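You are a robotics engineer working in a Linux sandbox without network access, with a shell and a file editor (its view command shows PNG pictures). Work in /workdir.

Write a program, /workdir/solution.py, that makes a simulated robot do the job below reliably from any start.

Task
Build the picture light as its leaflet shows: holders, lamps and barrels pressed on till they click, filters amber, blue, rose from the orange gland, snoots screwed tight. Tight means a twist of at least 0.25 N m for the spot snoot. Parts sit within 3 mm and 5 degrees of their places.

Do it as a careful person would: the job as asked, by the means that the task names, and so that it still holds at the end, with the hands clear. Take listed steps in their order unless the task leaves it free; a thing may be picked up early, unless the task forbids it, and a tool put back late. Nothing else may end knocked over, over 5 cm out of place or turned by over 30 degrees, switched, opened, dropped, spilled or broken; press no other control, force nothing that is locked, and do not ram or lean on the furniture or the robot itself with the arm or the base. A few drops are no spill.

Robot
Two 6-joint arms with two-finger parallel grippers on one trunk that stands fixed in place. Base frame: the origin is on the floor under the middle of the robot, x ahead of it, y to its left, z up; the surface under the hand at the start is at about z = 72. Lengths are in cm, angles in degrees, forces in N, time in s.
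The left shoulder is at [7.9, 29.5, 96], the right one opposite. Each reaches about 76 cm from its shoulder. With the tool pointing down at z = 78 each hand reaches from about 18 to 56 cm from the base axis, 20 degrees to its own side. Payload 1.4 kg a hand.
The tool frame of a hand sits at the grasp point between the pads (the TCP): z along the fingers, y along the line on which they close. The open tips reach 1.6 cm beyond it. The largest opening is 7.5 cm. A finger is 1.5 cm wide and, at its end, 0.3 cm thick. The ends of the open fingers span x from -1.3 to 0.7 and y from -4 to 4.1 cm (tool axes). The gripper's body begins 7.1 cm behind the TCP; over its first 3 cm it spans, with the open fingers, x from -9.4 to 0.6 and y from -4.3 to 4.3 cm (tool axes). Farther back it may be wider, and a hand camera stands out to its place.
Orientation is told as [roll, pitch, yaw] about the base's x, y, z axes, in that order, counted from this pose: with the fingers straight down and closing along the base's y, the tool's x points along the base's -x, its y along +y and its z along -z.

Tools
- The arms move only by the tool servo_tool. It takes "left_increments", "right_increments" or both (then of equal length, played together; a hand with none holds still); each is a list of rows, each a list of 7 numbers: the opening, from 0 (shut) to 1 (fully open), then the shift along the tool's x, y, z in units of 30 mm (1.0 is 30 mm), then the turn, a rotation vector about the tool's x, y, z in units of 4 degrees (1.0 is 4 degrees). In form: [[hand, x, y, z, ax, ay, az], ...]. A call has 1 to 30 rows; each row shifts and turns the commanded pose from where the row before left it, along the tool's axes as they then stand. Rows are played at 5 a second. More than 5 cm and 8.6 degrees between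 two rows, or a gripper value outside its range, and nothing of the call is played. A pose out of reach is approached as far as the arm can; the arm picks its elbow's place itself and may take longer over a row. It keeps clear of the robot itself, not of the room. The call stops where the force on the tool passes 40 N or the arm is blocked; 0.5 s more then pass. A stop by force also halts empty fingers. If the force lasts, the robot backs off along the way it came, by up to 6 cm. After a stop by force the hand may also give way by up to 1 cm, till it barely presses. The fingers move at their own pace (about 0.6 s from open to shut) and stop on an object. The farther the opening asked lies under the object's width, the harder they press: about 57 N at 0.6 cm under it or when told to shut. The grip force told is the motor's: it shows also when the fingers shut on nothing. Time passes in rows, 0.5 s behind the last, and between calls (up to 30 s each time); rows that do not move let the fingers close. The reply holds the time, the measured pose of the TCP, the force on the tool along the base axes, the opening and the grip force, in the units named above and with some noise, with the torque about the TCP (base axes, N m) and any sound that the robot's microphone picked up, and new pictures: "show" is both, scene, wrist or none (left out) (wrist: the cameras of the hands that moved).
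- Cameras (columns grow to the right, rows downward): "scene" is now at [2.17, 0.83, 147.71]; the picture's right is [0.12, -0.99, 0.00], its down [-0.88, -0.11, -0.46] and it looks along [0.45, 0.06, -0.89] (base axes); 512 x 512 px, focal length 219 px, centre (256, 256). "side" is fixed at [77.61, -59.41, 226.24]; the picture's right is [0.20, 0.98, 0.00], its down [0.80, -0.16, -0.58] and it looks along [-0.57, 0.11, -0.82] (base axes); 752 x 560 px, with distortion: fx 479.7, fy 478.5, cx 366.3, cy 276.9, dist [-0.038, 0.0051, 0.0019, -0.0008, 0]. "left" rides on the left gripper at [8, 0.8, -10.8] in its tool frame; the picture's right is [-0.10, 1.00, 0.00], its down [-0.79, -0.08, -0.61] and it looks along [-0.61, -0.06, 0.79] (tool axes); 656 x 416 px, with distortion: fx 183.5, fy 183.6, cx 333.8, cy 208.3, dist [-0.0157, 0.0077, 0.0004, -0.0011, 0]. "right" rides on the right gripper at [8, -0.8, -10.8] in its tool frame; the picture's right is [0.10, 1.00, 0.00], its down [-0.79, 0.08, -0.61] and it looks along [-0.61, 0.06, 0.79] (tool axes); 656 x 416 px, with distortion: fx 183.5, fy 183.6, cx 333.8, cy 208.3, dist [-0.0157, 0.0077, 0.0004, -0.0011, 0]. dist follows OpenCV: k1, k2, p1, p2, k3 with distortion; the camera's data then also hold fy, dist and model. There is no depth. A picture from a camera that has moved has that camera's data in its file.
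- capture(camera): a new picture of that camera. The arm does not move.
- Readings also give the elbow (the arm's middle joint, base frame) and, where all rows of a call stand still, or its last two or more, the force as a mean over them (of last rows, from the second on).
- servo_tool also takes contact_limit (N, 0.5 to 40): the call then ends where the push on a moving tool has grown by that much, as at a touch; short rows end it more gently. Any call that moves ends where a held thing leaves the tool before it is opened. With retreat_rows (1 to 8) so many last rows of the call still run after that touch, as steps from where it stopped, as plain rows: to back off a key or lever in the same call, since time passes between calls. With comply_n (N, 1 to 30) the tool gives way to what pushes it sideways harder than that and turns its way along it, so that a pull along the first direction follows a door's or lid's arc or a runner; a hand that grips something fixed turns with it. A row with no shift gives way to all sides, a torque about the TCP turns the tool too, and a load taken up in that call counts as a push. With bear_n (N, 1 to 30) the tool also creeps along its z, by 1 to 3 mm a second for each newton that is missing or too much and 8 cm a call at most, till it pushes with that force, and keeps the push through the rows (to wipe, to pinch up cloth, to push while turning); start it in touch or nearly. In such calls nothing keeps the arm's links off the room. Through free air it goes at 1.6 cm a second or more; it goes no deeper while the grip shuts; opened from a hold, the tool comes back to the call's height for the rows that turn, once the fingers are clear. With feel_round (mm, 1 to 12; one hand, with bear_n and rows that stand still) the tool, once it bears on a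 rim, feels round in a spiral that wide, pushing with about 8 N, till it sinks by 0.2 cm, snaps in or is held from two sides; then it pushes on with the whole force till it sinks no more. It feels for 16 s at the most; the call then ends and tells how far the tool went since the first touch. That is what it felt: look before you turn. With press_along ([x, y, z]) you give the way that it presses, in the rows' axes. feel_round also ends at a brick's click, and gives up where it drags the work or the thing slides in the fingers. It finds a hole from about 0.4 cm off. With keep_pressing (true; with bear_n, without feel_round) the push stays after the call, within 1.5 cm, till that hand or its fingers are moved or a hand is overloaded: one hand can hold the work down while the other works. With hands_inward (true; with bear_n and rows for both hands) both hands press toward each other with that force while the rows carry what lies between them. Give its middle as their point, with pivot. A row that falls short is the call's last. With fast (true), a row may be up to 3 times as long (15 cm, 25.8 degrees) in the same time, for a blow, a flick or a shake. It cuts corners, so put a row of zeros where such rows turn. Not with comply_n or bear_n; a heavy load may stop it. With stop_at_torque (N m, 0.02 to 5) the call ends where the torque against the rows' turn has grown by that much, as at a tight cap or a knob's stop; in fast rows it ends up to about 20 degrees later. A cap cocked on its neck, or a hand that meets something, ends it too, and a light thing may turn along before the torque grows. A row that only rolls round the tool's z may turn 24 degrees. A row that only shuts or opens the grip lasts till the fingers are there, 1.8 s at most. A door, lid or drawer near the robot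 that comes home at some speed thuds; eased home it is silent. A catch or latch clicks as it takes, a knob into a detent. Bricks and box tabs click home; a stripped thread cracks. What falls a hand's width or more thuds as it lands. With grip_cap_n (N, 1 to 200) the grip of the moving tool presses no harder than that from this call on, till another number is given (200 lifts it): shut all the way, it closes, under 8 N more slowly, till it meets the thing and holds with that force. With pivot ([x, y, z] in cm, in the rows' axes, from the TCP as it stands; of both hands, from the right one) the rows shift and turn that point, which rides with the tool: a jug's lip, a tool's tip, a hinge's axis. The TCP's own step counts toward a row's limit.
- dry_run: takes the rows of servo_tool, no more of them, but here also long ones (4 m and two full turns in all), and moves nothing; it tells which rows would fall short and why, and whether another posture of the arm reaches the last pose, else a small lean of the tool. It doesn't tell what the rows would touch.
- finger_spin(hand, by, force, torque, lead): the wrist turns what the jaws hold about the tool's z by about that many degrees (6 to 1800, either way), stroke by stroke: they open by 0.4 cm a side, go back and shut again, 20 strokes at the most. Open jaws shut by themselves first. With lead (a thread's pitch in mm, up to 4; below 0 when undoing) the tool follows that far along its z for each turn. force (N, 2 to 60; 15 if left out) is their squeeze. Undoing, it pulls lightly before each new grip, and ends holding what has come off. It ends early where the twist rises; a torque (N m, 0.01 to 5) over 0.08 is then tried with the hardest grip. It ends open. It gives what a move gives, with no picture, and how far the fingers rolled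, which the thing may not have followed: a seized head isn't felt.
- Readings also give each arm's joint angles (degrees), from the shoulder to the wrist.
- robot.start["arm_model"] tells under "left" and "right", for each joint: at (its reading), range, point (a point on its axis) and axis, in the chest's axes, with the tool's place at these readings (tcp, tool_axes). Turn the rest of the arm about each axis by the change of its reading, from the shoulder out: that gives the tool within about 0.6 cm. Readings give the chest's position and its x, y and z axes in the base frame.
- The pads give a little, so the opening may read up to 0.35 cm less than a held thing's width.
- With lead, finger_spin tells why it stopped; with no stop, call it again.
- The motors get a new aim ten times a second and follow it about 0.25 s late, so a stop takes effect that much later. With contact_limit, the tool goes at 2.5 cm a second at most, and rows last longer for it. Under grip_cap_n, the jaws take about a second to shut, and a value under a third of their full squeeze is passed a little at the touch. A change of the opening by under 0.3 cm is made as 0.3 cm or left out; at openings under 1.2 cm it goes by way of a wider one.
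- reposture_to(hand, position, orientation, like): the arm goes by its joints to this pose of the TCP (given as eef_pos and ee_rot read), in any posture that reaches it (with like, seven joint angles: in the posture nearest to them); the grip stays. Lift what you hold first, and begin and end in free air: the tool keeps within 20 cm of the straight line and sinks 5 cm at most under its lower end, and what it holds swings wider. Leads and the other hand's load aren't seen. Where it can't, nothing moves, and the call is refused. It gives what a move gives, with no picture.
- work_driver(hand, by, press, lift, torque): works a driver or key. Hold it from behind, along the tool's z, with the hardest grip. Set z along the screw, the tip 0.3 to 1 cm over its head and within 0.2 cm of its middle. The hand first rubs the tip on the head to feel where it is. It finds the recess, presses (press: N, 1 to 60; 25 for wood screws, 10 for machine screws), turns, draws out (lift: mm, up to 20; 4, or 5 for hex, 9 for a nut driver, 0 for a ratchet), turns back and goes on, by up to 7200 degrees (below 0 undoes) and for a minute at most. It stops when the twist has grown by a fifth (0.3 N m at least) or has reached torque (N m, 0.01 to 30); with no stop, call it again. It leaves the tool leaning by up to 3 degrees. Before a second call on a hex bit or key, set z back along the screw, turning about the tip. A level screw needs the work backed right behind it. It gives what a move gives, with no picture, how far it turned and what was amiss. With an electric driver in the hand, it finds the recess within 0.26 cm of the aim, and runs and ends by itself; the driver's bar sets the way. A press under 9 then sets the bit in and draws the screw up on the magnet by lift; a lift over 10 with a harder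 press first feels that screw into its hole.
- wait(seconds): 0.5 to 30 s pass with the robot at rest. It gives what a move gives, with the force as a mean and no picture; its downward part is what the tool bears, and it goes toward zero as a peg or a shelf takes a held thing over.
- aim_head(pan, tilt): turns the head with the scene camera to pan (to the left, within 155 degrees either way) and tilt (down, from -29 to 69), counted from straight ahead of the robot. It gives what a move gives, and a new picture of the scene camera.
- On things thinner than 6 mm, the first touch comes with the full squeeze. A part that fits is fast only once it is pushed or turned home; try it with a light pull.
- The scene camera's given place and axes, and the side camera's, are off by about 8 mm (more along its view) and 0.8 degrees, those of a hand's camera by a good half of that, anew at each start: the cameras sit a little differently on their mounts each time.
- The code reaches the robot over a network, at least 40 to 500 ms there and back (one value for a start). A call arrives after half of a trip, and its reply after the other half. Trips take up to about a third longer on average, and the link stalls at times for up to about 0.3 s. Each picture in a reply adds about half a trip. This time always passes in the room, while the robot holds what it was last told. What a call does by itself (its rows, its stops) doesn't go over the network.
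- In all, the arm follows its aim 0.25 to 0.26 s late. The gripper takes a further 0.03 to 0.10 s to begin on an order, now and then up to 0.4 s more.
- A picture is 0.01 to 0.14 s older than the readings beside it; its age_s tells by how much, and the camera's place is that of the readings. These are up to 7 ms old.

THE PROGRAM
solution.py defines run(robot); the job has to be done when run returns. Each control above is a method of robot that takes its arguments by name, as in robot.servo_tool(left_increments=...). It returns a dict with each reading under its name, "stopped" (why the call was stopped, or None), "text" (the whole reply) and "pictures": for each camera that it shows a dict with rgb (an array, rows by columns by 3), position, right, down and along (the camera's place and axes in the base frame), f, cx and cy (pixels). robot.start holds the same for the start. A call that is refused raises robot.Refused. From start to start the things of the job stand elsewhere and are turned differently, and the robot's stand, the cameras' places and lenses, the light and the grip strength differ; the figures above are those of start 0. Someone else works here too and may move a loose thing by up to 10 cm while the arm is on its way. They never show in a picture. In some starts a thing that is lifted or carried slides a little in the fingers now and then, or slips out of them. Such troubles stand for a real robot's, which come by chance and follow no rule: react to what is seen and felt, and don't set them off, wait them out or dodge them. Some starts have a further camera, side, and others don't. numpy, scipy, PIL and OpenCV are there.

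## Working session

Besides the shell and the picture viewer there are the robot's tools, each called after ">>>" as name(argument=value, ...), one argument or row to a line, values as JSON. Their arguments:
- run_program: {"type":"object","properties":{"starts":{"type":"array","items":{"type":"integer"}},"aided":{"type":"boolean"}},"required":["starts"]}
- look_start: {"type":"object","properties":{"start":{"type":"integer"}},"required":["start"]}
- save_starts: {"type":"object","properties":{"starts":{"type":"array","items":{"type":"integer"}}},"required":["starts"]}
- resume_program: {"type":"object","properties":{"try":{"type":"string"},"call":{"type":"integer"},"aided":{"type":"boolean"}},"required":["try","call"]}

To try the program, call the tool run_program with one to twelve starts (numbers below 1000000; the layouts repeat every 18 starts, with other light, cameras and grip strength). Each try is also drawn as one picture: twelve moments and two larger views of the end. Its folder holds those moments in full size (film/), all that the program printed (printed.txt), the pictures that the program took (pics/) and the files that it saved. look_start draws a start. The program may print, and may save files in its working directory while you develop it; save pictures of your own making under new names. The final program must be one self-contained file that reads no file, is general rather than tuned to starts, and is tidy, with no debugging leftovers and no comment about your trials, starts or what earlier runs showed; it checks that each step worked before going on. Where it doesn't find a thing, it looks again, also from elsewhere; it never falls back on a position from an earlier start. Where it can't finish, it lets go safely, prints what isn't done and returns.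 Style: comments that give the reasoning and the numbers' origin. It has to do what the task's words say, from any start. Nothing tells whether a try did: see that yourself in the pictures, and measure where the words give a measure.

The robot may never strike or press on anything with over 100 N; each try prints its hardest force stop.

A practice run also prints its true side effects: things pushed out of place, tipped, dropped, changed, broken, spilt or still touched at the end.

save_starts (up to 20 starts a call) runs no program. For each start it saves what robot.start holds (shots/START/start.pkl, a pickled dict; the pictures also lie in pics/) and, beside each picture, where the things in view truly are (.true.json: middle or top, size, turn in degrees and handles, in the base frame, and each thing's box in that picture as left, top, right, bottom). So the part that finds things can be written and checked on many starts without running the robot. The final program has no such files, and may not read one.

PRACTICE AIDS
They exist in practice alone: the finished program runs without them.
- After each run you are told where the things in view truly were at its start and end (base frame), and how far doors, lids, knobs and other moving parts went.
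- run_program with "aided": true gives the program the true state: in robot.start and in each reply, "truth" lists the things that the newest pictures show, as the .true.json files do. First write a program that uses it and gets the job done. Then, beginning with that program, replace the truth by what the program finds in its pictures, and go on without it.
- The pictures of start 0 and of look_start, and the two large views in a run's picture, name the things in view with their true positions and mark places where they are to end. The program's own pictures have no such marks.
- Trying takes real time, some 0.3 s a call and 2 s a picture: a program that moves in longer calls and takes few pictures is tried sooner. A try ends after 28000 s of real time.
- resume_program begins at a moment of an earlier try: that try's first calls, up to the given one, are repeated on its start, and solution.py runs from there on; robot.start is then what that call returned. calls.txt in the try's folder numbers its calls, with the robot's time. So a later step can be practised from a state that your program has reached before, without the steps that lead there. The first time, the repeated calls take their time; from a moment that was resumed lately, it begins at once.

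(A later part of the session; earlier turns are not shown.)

View /workdir/runs/049_start144/film.png

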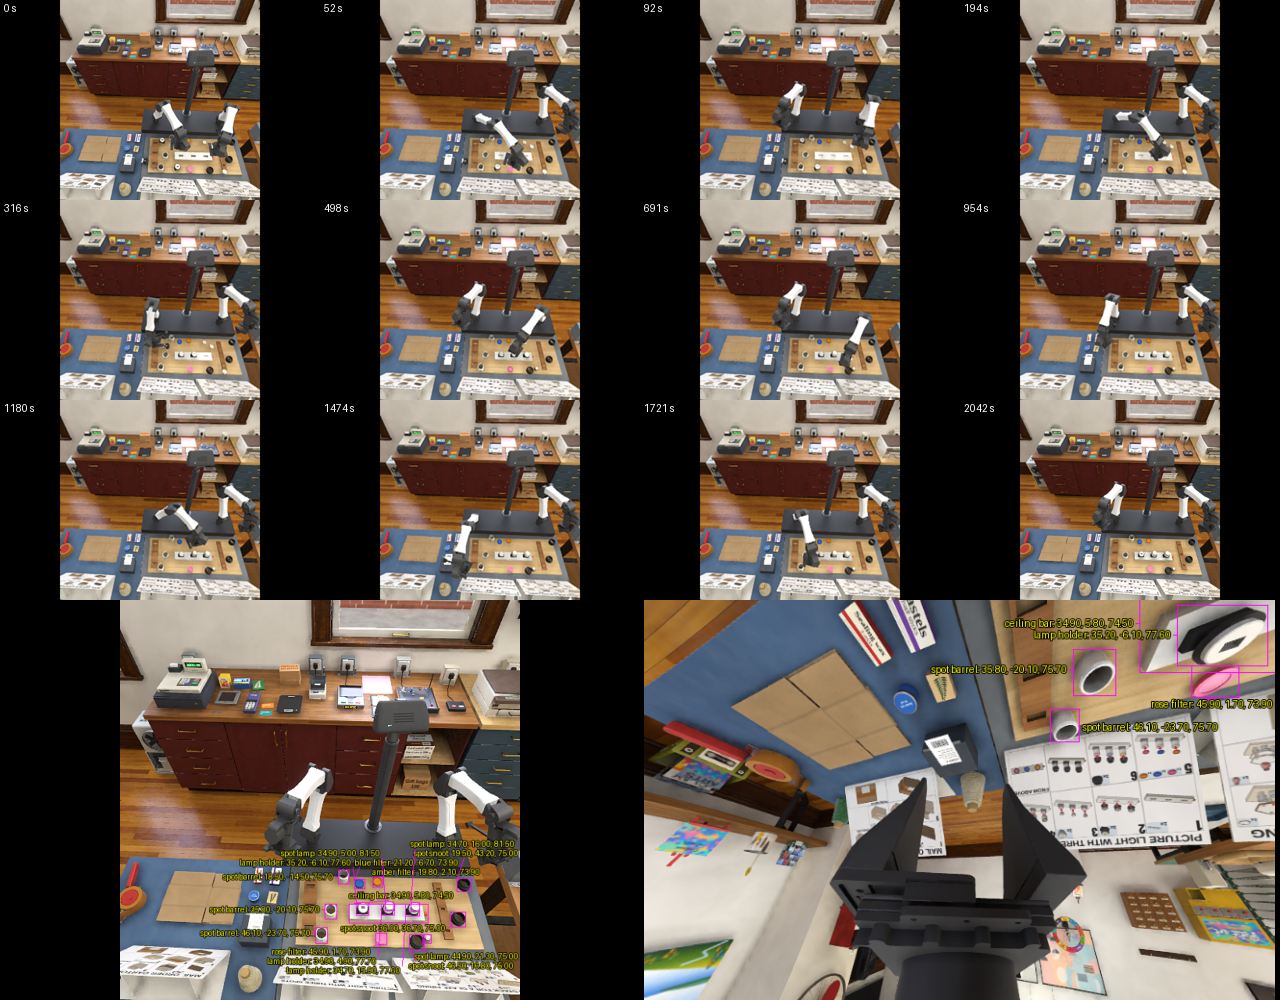

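View /workdir/runs/049_start151/film.png

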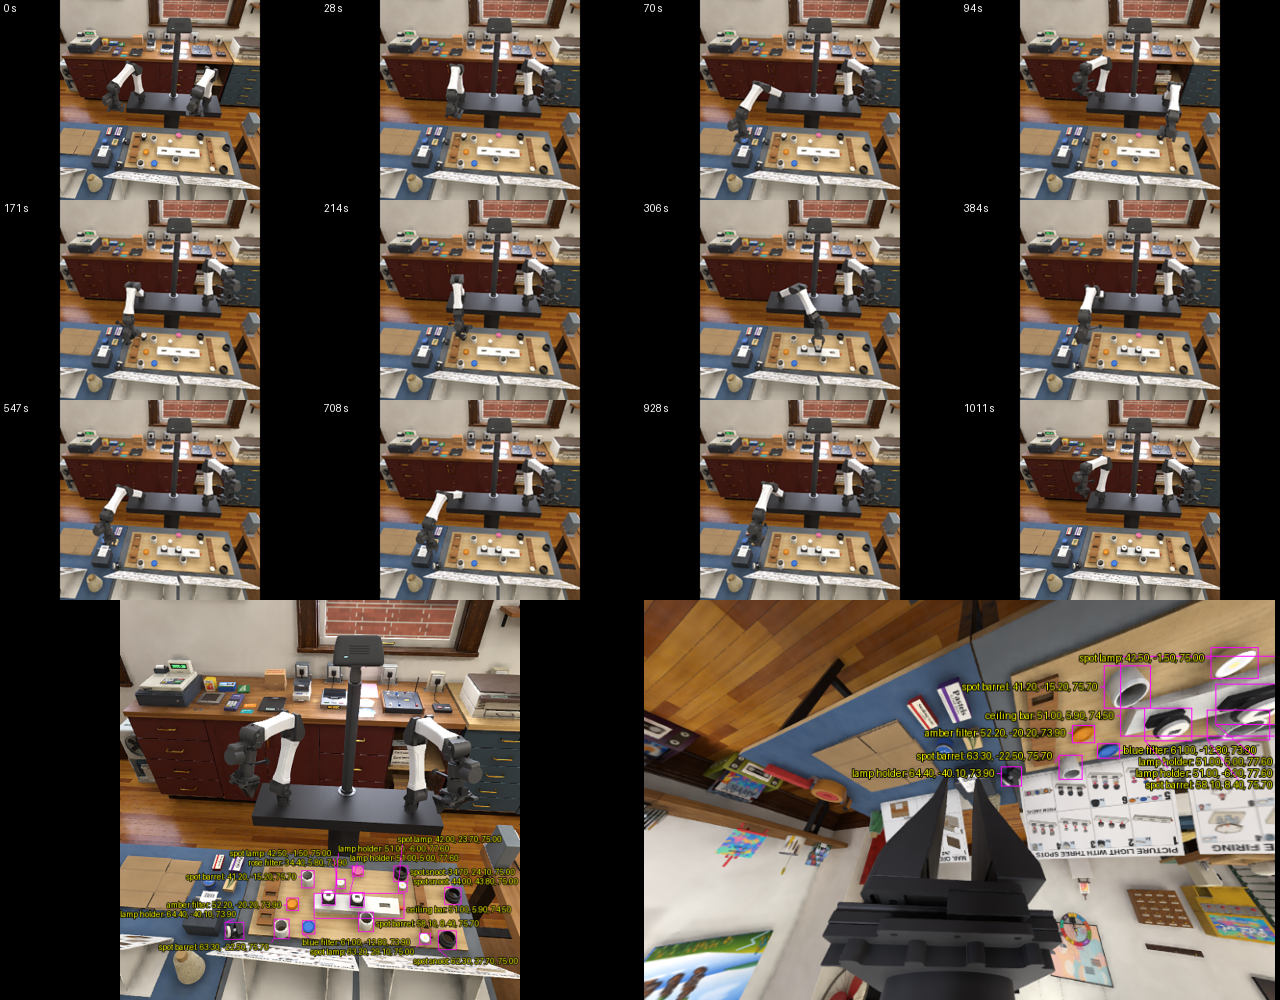

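View /workdir/runs/049_start150/film.png

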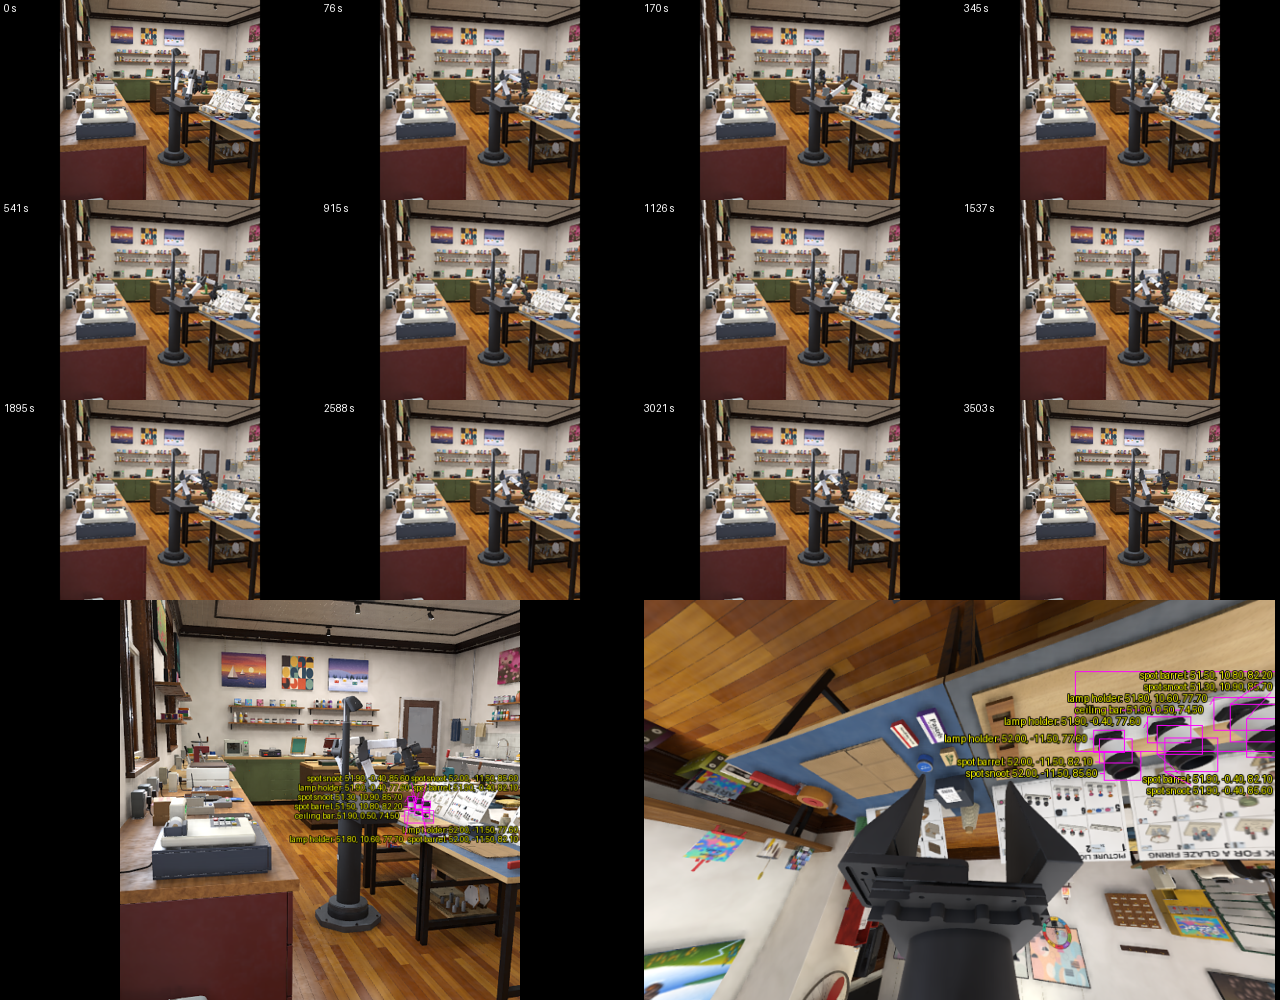

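```bash
cd /workdir; cat dev/src/90_main.py
```

```text
# ---------------------------------------------------------------------------
# The job
# ---------------------------------------------------------------------------

EASY = 4  # up to this cost, no better way is looked for
# Besides planned checks, a fit may fail outright on a picture that shows nothing of what is expected.
SETBACKS = (Trouble, ValueError, IndexError, cv2.error)


def back_off(bench):
    """After trouble: learn whether the hands still hold their parts, and raise them."""
    for arm in bench.arms:
        arm.failed, arm.task = arm.failed + [arm.task] * (arm.task is not None), None
        if arm.held and abs(arm.state.width - arm.held.hold.width) > 0.5:
            bench.last_place, arm.held = arm.tool[:3, 3], None
        if not arm.held and arm.state.grip > 5:
            with suppress(Trouble):
                arm.grip(arm.state.width + 2)
        if arm_room(arm, arm.joints, arm.state.width, bench.scene(), enough=6) < 5:
            with suppress(Trouble):
                arm.follow(arm.line_to(shifted(arm.tool, APPROACH * Z)), 1.0, contact_limit=25)


class Stage:
    """One step of the leaflet: a part of this kind goes on at each of the slots."""

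    def __init__(self, bench, kind, slots):
        self.bench, self.kind, self.all_slots = bench, kind, slots
        self.plan, self.spare, self.troubles, self.last_trouble = None, {}, 0, "too many steps"

    @property
    def slots(self):
        return [slot for slot in self.all_slots if self.kind not in self.bench.stations[slot]]

    @property
    def unfinished(self):
        stations = self.bench.stations
        return [slot for slot in self.all_slots if slot in self.slots or not stations[slot][self.kind].fast]

    def fetch(self, plan):
        """Take up the part of this plan."""
        cost, arm, hold, grip = plan.first_grasp()
        if cost > EASY:
            plan.allow_stops()
            cost, arm, hold, grip = plan.first_grasp()
        note("FETCH", self.kind, plan.part.middle, "tilt", int(angle_between(plan.part.frame[:3, 2], Z)), "slot", plan.slot, arm.side, "cost", round(cost, 1), "lean", lean_of(grip).round(), "width", hold.width)
        if cost == np.inf:
            self.bench.lose(plan.part)
            raise Trouble(f"no hand can get at the {self.kind}")
        self.plan = plan
        # A part that is found at its place again and again is there, though it shows badly.
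        take(self.bench, arm, plan.part, hold, grip, least_likeness(plan.part) - 0.03 * min(self.troubles, 4))

    def choose(self):
        """Share out the parts among the slots, and begin with one that lies in the others' way, or the easiest."""
        parts = [part for part in self.bench.loose if part.kind == self.kind]
        plans = [{slot: Plan(self.bench, part, slot) for slot in self.slots} for part in parts]
        costs = [{slot: min(plan.first_grasp()[0], 12) for slot, plan in own.items()} for own in plans]
        totals = {slots: sum(own[slot] for own, slot in zip(costs, slots)) for slots in permutations(self.slots, len(parts))}
        best = min(totals, key=totals.get)
        k = min(range(len(parts)), key=lambda k: (not perched(parts[k]), costs[k][best[k]]))
        self.spare = {slot: min(total for slots, total in totals.items() if slots[k] == slot) - costs[k][slot]
                      for slot in self.slots}
        return plans[k][best[k]]

    def best_seat(self, arm, keyed):
        """The cost, slot and turn with which the held part is best mounted, minding the other parts."""
        seats = [(*(values[0] for values in seat_costs(self.bench, arm, arm.held, slot, arm.held.grip[None], keyed)), slot)
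                 for slot in self.slots]
        return min(seats, key=lambda seat: seat[0] + self.spare[seat[2]])

    def set_aside(self, arm, limit=np.inf):
        """Put the held part down, unless that costs more than the limit."""
        cost, frame = self.plan.best_stop(arm)
        note("stop?", round(cost, 1), round(limit, 1), frame[:3, 3], int(angle_between(frame[:3, 2], Z)))
        if cost <= limit:
            put_down(self.bench, arm, frame if cost < np.inf else any_stop(self.bench, arm))
        return cost <= limit

    def stand_by(self, arm):
        """Stand a lamp with its pins in a holder's slot, to be taken from a side that suits its plug."""
        lamp, (_, spin, slot) = arm.held, self.best_seat(arm, False)
        mounting = Mounting(self.bench, arm, slot, spin)
        mounting.enter(fix=False)
        lamp.frame = shifted(mounting.seat, KINDS["lamp"].entry * Z)
        self.bench.loose.append(lamp)
        let_go(arm)

    def deliver(self, arm):
        """Mount the held part, or put it down where it can be taken better."""
        bench, part = self.bench, arm.held
        cost, spin, slot = self.best_seat(arm, self.kind == "holder")
        # A part that sits askew between the pads, or has failed to go in, is better taken anew.
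        askew = np.degrees(np.arcsin(part.grip[1, 2]))
        fit_for_mounting = part.hold is self.plan.hold and part.tries < 2
        cost = cost + self.plan.doubt + (askew / 3)**2 + 7 * part.tries if fit_for_mounting else np.inf
        if cost > EASY and self.set_aside(arm, cost):
            return
        part.tries += 1
        if self.kind == "lamp":
            see_plug(bench, arm)
            least, (cost, spin, slot) = cost, self.best_seat(arm, True)
            if cost > least + STANDING_BY:
                self.stand_by(arm)
                return
        note("MOUNT", self.kind, slot, "cost", round(cost, 1), "spin", spin)
        Mounting(bench, arm, slot, spin).mount()
        part.frame, part.fast, part.turned = seat_of(bench, self.kind, slot), self.kind in CLICKING, 0
        bench.stations[slot][self.kind], bench.stops_made = part, []
        let_go(arm)

    def inspect(self, slot, highest, steepest):
        """See that a part lies on its barrel within these bounds; if not, it is to be mounted anew."""
        bench, station = self.bench, self.bench.stations[slot]
        views = views_of(bench, station[self.kind].middle, 17, lean=25)
        mounted = station.pop(self.kind)
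        fit_things(views, list(station.values()), bench.scene(), (0.12, 0.12, 0.04, 1.5, 1.5, 1.5), (4, 3, 2, 1.5),
                   station["holder"].frame @ pose(0.6 * Z))
        score, part = on_socket(bench, views, self.kind, slot)
        height, tilt = (part.frame - seat_of(bench, self.kind, slot))[2, 3], angle_between(part.frame[:3, 2], Z)
        note("INSPECT", self.kind, round(score, 2), round(height, 2), round(tilt, 1), len(views), truth_near(views[-1].arm.reply, part.middle, 1.5, self.kind))
        if score > 0.42 and height < highest and tilt < steepest:
            station[self.kind] = mounted
            return
        bench.loose += [part] * int(score > FOUND)
        bench.last_place = part.middle
        raise Trouble(f"the {self.kind} does not lie as it should on its barrel")

    def finish(self, slot):
        """Make sure of a filter, or screw a snoot tight."""
        part = self.bench.stations[slot][self.kind]
        if self.kind == "snoot":
            # From the rim it drops in as it is turned. If it has not after four turns, its thread is not in.
            self.inspect(slot, OVER_FILTER if part.turned < 1400 else 0.45, 16)
            Screwing(self.bench, slot).tighten()
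        else:
            # With one side on the rim, a filter is 0.3 cm too high and tilted by 8 degrees or more.
            self.inspect(slot, 0.22, 6)
            part.fast = True

    def step(self):
        bench = self.bench
        holding = [arm for arm in bench.arms if arm.held]
        placed = [slot for slot in self.unfinished if slot not in self.slots]
        if bench.bar_lost:
            find_bar_again(bench)
        elif holding:
            self.deliver(holding[0])
        elif placed:
            self.finish(placed[0])
        elif self.kind in bench.missing and (bench.last_place is not None or bench.missing.count(self.kind) == len(self.slots)):
            find_again(bench, self.kind, self.slots, self.troubles)
            bench.last_place = None
            if bench.missing.count(self.kind) == len(self.slots):
                raise Trouble(f"no {self.kind} was found")
        else:
            self.fetch(self.choose())

    def carry_out(self):
        for _ in range(20 * len(self.all_slots)):
            if not self.unfinished or self.troubles > 5 + 3 * len(self.all_slots):
                break
            try:
                self.step()
            except SETBACKS as trouble:
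                note("TROUBLE", trouble, "" if isinstance(trouble, Trouble) else traceback.format_exc())
                print(f"Setback with the {self.kind}: {trouble}.")
                self.troubles, self.last_trouble = self.troubles + 1, trouble
                back_off(self.bench)
            after_step(self)
        return not self.unfinished


def clear_behind(bench):
    """Bring forward the parts that the growing light would put out of reach."""
    def ease(part):
        hold = KINDS[part.kind].hold
        return handling(bench, part, part.frame[None], grips_of(part.kind, hold), hold).min()

    for part in [part for part in bench.loose if part.kind != "holder"]:
        now = ease(part)
        for slot, station in enumerate(bench.stations):
            for kind in list(KINDS)[:list(KINDS).index(part.kind) + 1]:
                station[kind] = Thing(kind, seat_of(bench, kind, slot))
        later = ease(part)
        bench.stations = [{}, {}, {}]
        if later > max(now + 2, EASY):
            stage = Stage(bench, part.kind, [])
            try:
                stage.fetch(Plan(bench, part, None))
            except SETBACKS:
                back_off(bench)
            empty_hands(stage)


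def empty_hands(stage):
    """Put down what a hand holds: at a good place if that works, else wherever it comes to rest."""
    for arm in stage.bench.arms:
        for _ in range(3):
            try:
                if arm.held:
                    stage.set_aside(arm)
            except SETBACKS:
                back_off(stage.bench)


def prepare(bench):
    """Find everything; returns the slots in their order from the gland."""
    TAG[0] = "cal"
    views = calibrate(bench)
    TAG[0] = "survey"
    survey(bench, views)
    TAG[0] = "close"; pickle.dump(bench.calibration.numbers, open("cal.pkl", "wb"))
    order = find_gland(bench, views)
    find_neighbours(bench, views)
    find_parts(bench, views)
    if bench.missing:
        find_parts(bench, fitted(bench, overview(bench, 40)) + views)
    TAG[0] = None; compare(bench); checkpoint("found", order)
    return order


def stages_for(bench, order):
    return [Stage(bench, kind, [order[FILTERS.index(kind)]] if kind in FILTERS else order) for kind in KINDS]


def build(bench):
    """Follow the leaflet, step by step. Returns what is left undone."""
    try:
        order = prepare(bench)
    except SETBACKS as trouble:
        return f"nothing is mounted, since {trouble}"
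    clear_behind(bench)
    stages = stages_for(bench, order)
    for stage in stages:
        if not stage.carry_out():
            empty_hands(stage)
            left = ", ".join(f"{len(own.unfinished)} x {own.kind}" for own in stages if own.unfinished)
            return f"still to mount: {left} ({stage.last_trouble})"
    return None


def run(robot):
    bench = Bench(robot)
    undone = build(bench)
    for arm in bench.arms:
        with suppress(Trouble):
            bench.clear_away(arm)
    print(f"Not done: {undone}." if undone else "The picture light is built.")
```

```bash
cd /workdir; cat dev/src/82_find.py
```

```text
# ---------------------------------------------------------------------------
# Finding the parts, however they lie
# ---------------------------------------------------------------------------

# Where, within some 3 cm, the things next to the board's right end stand in its frame.
NEIGHBOURS = {"feeder": (59, 13, 0), "stamp": (54.5, -2.5, 0), "pastels": (54.5, -13.5, 0)}
# A true part's edges match by 0.55 to 0.9. A wrong guess's stay under 0.5, or under 0.6 where
# another part lies.
FOUND, SURE = 0.53, 0.62


def floor_under(bench, points):
    """The height of the table, the board or a rack at these places."""
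    eye = np.array([40, 0, 5000.0])
    rays = unit(points.reshape(-1, 3) - eye)
    return (eye[2] + cast(eye, rays, [bench.table, bench.board])[0] * rays[:, 2]).reshape(points.shape[:-1])


def best_views(views, point, count):
    """The views that show this point best: near, and clear of the picture's border and the hand."""
    def shows(view):
        corners = point + 3 * np.array([X, -X, Y, -Y, Z])
        return (view.inside(view.pixels(corners), 4).all()
                and np.isinf(cast(view.eye, unit(corners - view.eye), [view.hand])[0]).mean() > 0.7)

    return list(islice(filter(shows, sorted(views, key=lambda view: np.linalg.norm(view.eye - point))), count))


def best_guesses(views, guesses, others, shifts):
    """Each guessed thing at the shift that suits it best, with its score; the best first."""
    scored = []
    for guess in guesses:
        scores = edge_match(views, guess, others, shifts)
        scored.append((scores.max(), guess.at(shifted(guess.frame, shifts[scores.argmax()]))))
    return sorted(scored, key=lambda pair: -pair[0])


def find_neighbours(bench, views):
    """Fit the boxes next to the board. The room of one that hardly shows is kept out of all the same."""
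    for kind, place in NEIGHBOURS.items():
        guesses = [Thing(kind, bench.board.frame @ pose(place, turn(2, yaw))) for yaw in range(-9, 10, 3)]
        near, others = best_views(views, guesses[0].middle, 4), [Thing("desk", bench.board.frame), *bench.scene()]
        score, thing = best_guesses(near, guesses, others, lattice(4, 0.2))[0]
        note("neighbour", kind, round(score, 2), (inverse(bench.board.frame) @ thing.frame)[:2, 3])
        bench.neighbours.append(thing if score > 0.3 else guesses[3])


def find_leaflet(bench, views, place):
    """The room that must be left to the leaflet that stands about here."""
    board, others = bench.board.frame, [Thing("desk", bench.board.frame), *bench.scene()]
    guesses = [Thing("leaflet", board @ place @ pose(rotation=turn(2, yaw))) for yaw in range(-6, 7)]
    shifts = np.array([[along, back, 0] for along in np.arange(-3, 3.1, 0.5) for back in np.arange(-5, 5.1, 0.15)])
    score, leaflet = best_guesses(best_views(views, (board @ place)[:3, 3], 4), guesses, others, shifts @ board[:3, :3].T)[0]
    note("leaflet", round(score, 2), (inverse(board) @ leaflet.frame)[:2, 3])
    return Thing("leaflet", leaflet.frame, LEAFLET_ROOM) if score > FOUND else unseen_leaflet(bench.board, place)


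def find_gland(bench, views):
    """The slots' numbers, counted from the orange gland."""
    scores = []
    for yaw in (0, 180):
        gland = Thing("gland", bench.bar.frame @ pose(rotation=turn(2, yaw)))
        scores.append(edge_match(best_views(views, gland.middle, 8), gland, bench.scene(), lattice(0.3, 0.1)).max())
    note("gland", np.round(scores, 2))
    if max(scores) < min(scores) + 0.2:
        raise Trouble("the orange gland does not show")
    return [0, 1, 2] if scores[0] > scores[1] else [2, 1, 0]


def novelty(view, things):
    """For every other pixel: 1 where something hides the floor, 0 where not, nan where none is expected."""
    tones = view.tones[::2, ::2]
    pixels = 2.0 * np.stack(np.meshgrid(*map(np.arange, tones.shape[1::-1])), -1).reshape(-1, 2)
    paints = cast(view.eye, view.rays(pixels), [*things, view.hand])[1].reshape(tones.shape[:2])
    result = np.full(paints.shape, np.nan, np.float32)
    for paint, likes in {WOOD: [WOOD], RACK: [RACK], TABLE: [TABLE, MAT], MAT: [TABLE, MAT]}.items():
        usual = [np.median(tones[paints == like], 0) for like in likes if np.sum(paints == like) > 100]
        if usual:
            change = tones[paints == paint] - np.array(usual)[:, None]
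            light = change.mean(-1)
            # Shadows may halve the light, but they keep the hue.
            hue = np.linalg.norm(change - light[..., None], axis=-1)
            result[paints == paint] = np.clip(np.max([hue / 0.1, light / 0.2, -light / 0.35], 0).min(0) - 1, 0, 1)
    return result


def candidates(bench, views, near=None):
    """Places where the floor is hidden from all sides by something unknown, the clearest first."""
    local = np.stack(np.meshgrid(np.arange(-47, 57, 0.5), np.arange(-24, 25, 0.5), [0], indexing="ij"), -1)[:, :, 0]
    ground = apply(bench.board.frame, local)
    ground[..., 2] = floor_under(bench, ground)
    points = np.concatenate([ground + height * Z for height in (0.8, 1.8, 3, 4.2)])
    votes, weights = np.zeros((2, *points.shape[:2]))
    things = [Thing("desk", bench.board.frame), *bench.scene(bench.table)]
    for view in views:
        pixels = view.pixels(points)
        values = cv2.remap(novelty(view, things), (pixels / 2).astype(np.float32), None, cv2.INTER_LINEAR)
        weight = (view.inside(pixels, 2) & np.isfinite(values)) * (30 / np.linalg.norm(points - view.eye, axis=-1))**2
        votes, weights = votes + weight * np.nan_to_num(values), weights + weight
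    shares = np.max([cv2.GaussianBlur(layer, (0, 0), 1.8) for layer in np.split(votes / (weights + 0.2), 4)], 0)
    # A part is a blob of a few cm, where the table's edge is a line and clutter a field.
    shares -= 0.7 * np.maximum(*(cv2.morphologyEx(shares, cv2.MORPH_OPEN, np.ones(size)) for size in ((25, 1), (1, 25))))
    shares *= clearance((ground + 1.5 * Z)[..., None, :], bench.scene(bench.table, bench.board)) > 1
    shares *= near is None or np.linalg.norm(ground[..., :2] - near[:2], axis=-1) < 15
    places = []
    while shares.max() > 0.17:
        cell = np.unravel_index(shares.argmax(), shares.shape)
        places.append(ground[cell])
        shares = shares * (np.linalg.norm(ground - ground[cell], axis=-1) > 3.5)
    return places


def attitudes(kind, toppled):
    """The poses in which a part may lie over the origin: standing, or also toppled or half off the board."""
    on_steps = {"holder": [], "lamp": [(45, 90), (90, 90), (97, 0)]}.get(kind, [(20, 0)])
    rests = [(tilt, roll) for tilt, roll, _ in RESTS[kind]] + on_steps
    poses = []
    for tilt, roll in rests if toppled else rests[:1]:
        step = 360 if tilt % 180 == 0 and kind != "holder" else 45 if tilt == 20 else 15
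        for direction in np.arange(0, 180 if tilt % 180 == 0 else 360, step):
            poses.append(pose(rotation=turn(2, direction)) @ resting(kind, tilt, roll))
    return poses


def borne(bench, part, shifts):
    """Those of the shifts at which the part could rest. A lying lamp shows so faintly that it needs this check."""
    if part.kind != "lamp" or abs(part.frame[2, 2]) > 0.9:
        return shifts
    corners = apply(part.frame, part.corners)
    ends = np.array([min(corners[end], key=lambda corner: corner[2])
                     for end in (part.corners[:, 2] < 0.9, part.corners[:, 2] > 3)])
    points = ends[:, None] + shifts
    return shifts[np.all(np.abs(points[..., 2] - floor_under(bench, points)) < 0.5, 0)]


def laid_flat(bench, part):
    """The part's pose in the nearest of its ways to rest on a level floor."""
    axis, middle = part.frame[:3, 2], part.middle
    miss = min((tilt - angle_between(axis, Z) for tilt, _, _ in RESTS[part.kind]), key=abs)
    frame = pose(middle, from_vector(miss * unit(np.cross(Z, axis)))) @ pose(-middle) @ part.frame
    corners = apply(frame, part.corners)
    floors = floor_under(bench, corners[corners[:, 2] < corners[:, 2].min() + 0.3])
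    return shifted(frame, (np.percentile(floors, 70) - corners[:, 2].min()) * Z)


def grounded(bench, part):
    """The pose of a round part, at the floor's own height if it rests flat. Pictures tell heights only to 2 mm."""
    flat = laid_flat(bench, part)
    rests = angle_between(flat[:3, 2], part.frame[:3, 2]) < 2 and abs(flat[2, 3] - part.frame[2, 3]) < 0.4
    return flat if rests and part.kind not in KEYED else part.frame


def tipped(bench, part, frame):
    """The part's pose when it stands with one side on a step of the floor and the other below it."""
    points = outline(part.solids, 0.25)
    for _ in range(3):
        middle, corners = part.at(frame).middle, apply(frame, points)
        floors, levers = floor_under(bench, corners), corners[:, :2] - middle[:2]
        # The lowest place for its weight, put a little to the low side, with no corner under the floor.
        downhill = -unit((floors - floors.mean()) @ levers)
        rise, *slopes = linprog([1, *(0.8 * downhill)], -np.c_[np.ones(len(levers)), levers], corners[:, 2] - floors,
                                bounds=[(None, None), (-0.3, 0.3), (-0.3, 0.3)]).x
        frame = pose(middle + rise * Z, from_vector(np.degrees([slopes[1], -slopes[0], 0]))) @ pose(-middle) @ frame
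    return frame


def settle(bench, views, part, others):
    """Fit the part to the views, by preference in a pose that the floor explains. Returns its score."""
    fit_things(views, [part], others, (0.5, 0.5, 0.3, 6, 6, 8), (4, 3, 2, 1.5))
    guesses = [part.at(laid_flat(bench, part))]
    standing = abs(guesses[0].frame[2, 2]) > 0.9
    if standing and part.kind not in KEYED:
        frame = tipped(bench, part, guesses[0].frame)
        guesses += [part.at(frame)] * int(abs(frame[2, 2]) < 0.99)
    sharp = [fit_things(views, [guess], others, LYING[:2] + (0.1,) + LYING[3:], (4, 3, 2, 1.5)) for guess in guesses]
    if part.solids in FACE_DOWN and sharp[0] < 0.7:
        return 0  # a highlight is as bright and round, but blurred
    # A picture may be off by 2 mm. An outline tells little of a standing part's tilt.
    bonus = 0.12 if standing else 0.04
    guesses = [part, *(guess for guess in guesses if np.linalg.norm(guess.middle - part.middle) < 1)]
    scores = np.array([edge_match(views, guess, others, lattice(0.2, 0.1), apart=True)[0] for guess in guesses])
    scores[1:] += bonus
    part.frame = guesses[scores.argmax()].frame
    return scores.max() - bonus * (scores.argmax() > 0)


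def right_hue(views, part):
    """Whether a filter shows its own hue rather than another's; their edges may be mistaken."""
    if part.kind not in FILTERS:
        return True
    points = part.middle + 0.7 * (apply(part.frame, part.corners) - part.middle)
    tones = np.log(np.concatenate([view.sample(view.pixels(points)) for view in views]).clip(0) + 15)
    return FILTERS[(np.median(tones, 0) - COLOURS[TINTS]).std(1).argmin()] == part.kind


def identify(bench, views, place, toppled, hints=()):
    """The missing part that fits best near this place, and how well."""
    views, others = best_views(views, place + 2 * Z, 6), [Thing("desk", bench.board.frame), *bench.scene()]
    shifts = lattice(2.7 if toppled else 2, 0.225)
    guesses = [as_seen(kind, shifted(attitude, [*place[:2], floor]), FAR_SHAPES)
               for floor in np.unique(floor_under(bench, place + shifts).round(1))
               for kind in sorted(set(bench.missing)) for attitude in attitudes(kind, toppled)]
    searches = [(guess, borne(bench, guess, shifts)) for guess in guesses]
    best = sorted((best_guesses(views[:3], [guess], others, own)[0] for guess, own in searches if len(own)),
                  key=lambda fit: -fit[0])[:6 if toppled else 2]
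    parts = [*hints, *(part for score, part in best if score > 0.3)]
    fits = [(settle(bench, views, part, others) * right_hue(views, part), part) for part in parts if len(views) > 1]
    return max((fit for fit in fits if clearance(fit[1].middle[None], bench.scene(bench.board)) > 0.8),
               key=lambda fit: fit[0], default=(0, None))


def thread_on_top(views, barrel, others):
    """By how much the barrel's top end shows its thread, a darker band 7 mm wide, more than its bottom does."""
    outwards = turn(2, np.arange(0, 360, 10)) @ X
    # The bands' middles, each followed by plain wall next to it.
    rings = apply(barrel.frame, 2.5 * outwards + np.array([4.55, 3.8, 0.4, 1.15])[:, None, None] * Z)
    bands = [[], []]
    for view in views:
        rays, pixels = rings - view.eye, view.pixels(rings)
        hidden = cast(view.eye, unit(rays.reshape(-1, 3)), [view.hand, *others])[0].reshape(4, -1) < np.linalg.norm(rays, axis=-1)
        shown = (np.sum(unit(rays) * (outwards @ barrel.frame[:3, :3].T), -1) < -0.45) & view.inside(pixels, 2) & ~hidden
        tones = np.log(view.sample(pixels).mean(-1).clip(0) + 15)
        for band, k in zip(bands, (0, 2)):
            band.extend((tones[k + 1] - tones[k])[shown[k] & shown[k + 1]])
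    top, bottom = (np.median([0, 0, 0, *band]) for band in bands)
    return top - bottom


def add_loose(bench, views, part):
    """Note a part as found. A barrel's outline is the same either way up; one that stands is taken to stand right."""
    part = Thing(part.kind, grounded(bench, Thing(part.kind, part.frame)))
    if part.kind == "barrel":
        lying = abs(part.frame[2, 2]) < 0.7
        if (thread_on_top(best_views(views, part.middle, 6), part, bench.scene()) if lying else part.frame[2, 2]) < 0:
            part.frame = part.frame @ pose(4.95 * Z, turn(0, 180))
    bench.loose.append(part)


def fitted(bench, views):
    views = list(filter(None, views))
    for view in views:
        fit_camera(view, [bench.bar, bench.board], bench.scene())
    return views


def views_of(bench, place, distance, lean=0):
    """Pictures of the place from three sides, by the nearer free hand."""
    arm = min(bench.arms, key=lambda arm: np.linalg.norm(place - arm.base[:3, 3]) + 100 * bool(arm.held))
    out = heading(place - arm.base[:3, 3])
    return fitted(bench, (bench.look_at(arm, place, distance, lean + more, out + yaw)
                          for more, yaw in ((0, -70), (25, 0), (0, 70))))


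def find_parts(bench, views, near=None, least_score=FOUND):
    """Add to the loose parts those of the missing ones that these views lead to."""
    for place in candidates(bench, views, near):
        score, part = identify(bench, views, place, False)
        if score > SURE and angle_between(part.frame[:3, 2], Z) < 2:
            add_loose(bench, views, part)
    # What does not plainly stand upright is looked at from close by.
    places, looked = candidates(bench, views, near)[:48] if bench.missing else [], []
    for first in range(0, len(places), 6):
        guesses = [identify(bench, views, place, True) for place in places[first:first + 6]]
        for score, guess in sorted(guesses, key=lambda fit: -fit[0]):
            if score < least_score - 0.08 or not bench.missing or clearance(guess.middle[None], bench.loose + looked) < 0.8:
                continue
            place = np.r_[guess.middle[:2], floor_under(bench, guess.middle)]
            hints = [guess.at(guess.frame)] * (guess.kind in bench.missing)
            more = views_of(bench, guess.middle, 19) + views
            close, part = identify(bench, more, place, True, hints)
            note("lying?", place, round(score, 2), guess.kind, round(close, 2), part and (part.kind, int(angle_between(part.frame[:3, 2], Z))))
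            looked.append(guess)
            if close > least_score:
                add_loose(bench, more, part)


def on_socket(bench, views, kind, slot):
    """A part of this kind as it would lie on or in its socket, and how well the views show it there."""
    seat, entry, fits = seat_of(bench, kind, slot), KINDS[kind].entry, []
    upright = [[0, 0, share * entry, 0, 0, 0] for share in (0, 0.5, 1)]
    on_rim = [np.r_[0, 0, 0.7 * entry, 13 * axis] for axis in turn(2, np.arange(0, 360, 45)) @ X]
    for steps in (upright, on_rim):
        guesses = [Thing(kind, nudged(seat, np.array(step))) for step in steps]
        part = best_guesses(views, guesses, bench.scene(), lattice(1, 0.1))[0][1]
        fit_things(views, [part], bench.scene(), (0.3, 0.3, 0.3, 0.6, 0.6, 3), (3, 2, 1.5))
        # The tilt shows in the outline's shape, so each picture may shift the part a little.
        sharp = [fit_things([view], [part.at(part.frame)], bench.scene(), (0.1,) * 6, (3, 2, 1.5)) for view in views]
        fits.append((np.mean(sharp), part))
    note("socket fits", [(round(score, 2), round(angle_between(part.frame[:3, 2], Z), 1), round(part.frame[2, 3] - seat[2, 3], 2)) for score, part in fits])
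    part = max(fits, key=lambda fit: fit[0])[1]
    return edge_match(views, part, bench.scene(), lattice(0.1, 0.1), apart=True)[0], part


def toppled_on_holder(bench, views, slot):
    """A lamp that has fallen over on top of this holder, in a list that is empty if none shows there."""
    holder = bench.stations[slot]["holder"]
    socket, top = Thing("holder", holder.frame, holder.solids[4:]), holder.frame[:3, 3] + 5.95 * Z
    guesses = [as_seen("lamp", shifted(pose(rotation=turn(2, direction)) @ resting("lamp", 68, 90), top - sunk * Z), FAR_SHAPES)
               for direction in range(0, 360, 15) for sunk in (0, 0.4)]
    fits = [(fit_things(views, [lamp], bench.scene(), (0.5, 0.5, 0.3, 6, 6, 8), (4, 3, 2, 1.5)), lamp)
            for _, lamp in best_guesses(views, guesses, bench.scene(), lattice(1.5, 0.15))[:3]]
    share, lamp = max(fits, key=lambda fit: fit[0])
    # A bare socket's outline may pass for a lamp's; but then the edges that the lamp would hide show best.
    bare, covered = (edge_match(views, socket, bench.scene(holder) + more, lattice(0.2, 0.1), apart=True)[0]
                     for more in ([], [lamp]))
    note("on holder?", slot, round(share, 2), round(bare, 2), round(covered, 2))
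    return [Thing("lamp", lamp.frame)] * int(share > 0.7 and covered > bare - 0.05)


def find_bar_again(bench):
    """Look for a bar that has been moved by up to 10 cm."""
    views, before = views_of(bench, bench.bar.middle, 30), bench.bar.frame
    score = find_bar(bench, views, 10.5) if views else 0
    note("bar again", round(score, 2), bench.bar.frame[:2, 3] - before[:2, 3])
    if score < 0.35:
        bench.bar.frame = before
        stand_up(bench)
        raise Trouble("the bar was not found again")
    bench.bar_lost = False


def find_again(bench, kind, slots, failures):
    """Look for a missing part: first round its last known place, then everywhere.

    After each failure it looks from another side, and goes by a fainter likeness.
    """
    count, near, least_score = bench.missing.count(kind), bench.last_place, FOUND - 0.025 * min(failures, 4)
    if near is not None:
        views = views_of(bench, np.r_[near[:2], BOARD_TOP + 3], 27)
        for slot in slots:
            score, part = on_socket(bench, views, kind, slot)
            note("on socket?", slot, round(score, 2))
            if score > SURE and kind in bench.missing:
                bench.loose.append(part)
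            elif kind == "lamp" and kind in bench.missing:
                bench.loose += toppled_on_holder(bench, views, slot)
        find_parts(bench, views, near, least_score)
    if bench.missing.count(kind) == count:
        if failures:  # it may have been taken for another toppled part
            bench.loose = [part for part in bench.loose if part.frame[2, 2] > 0.9]
        find_parts(bench, fitted(bench, overview(bench, (0, 40, -40)[failures % 3])), None, least_score)
```

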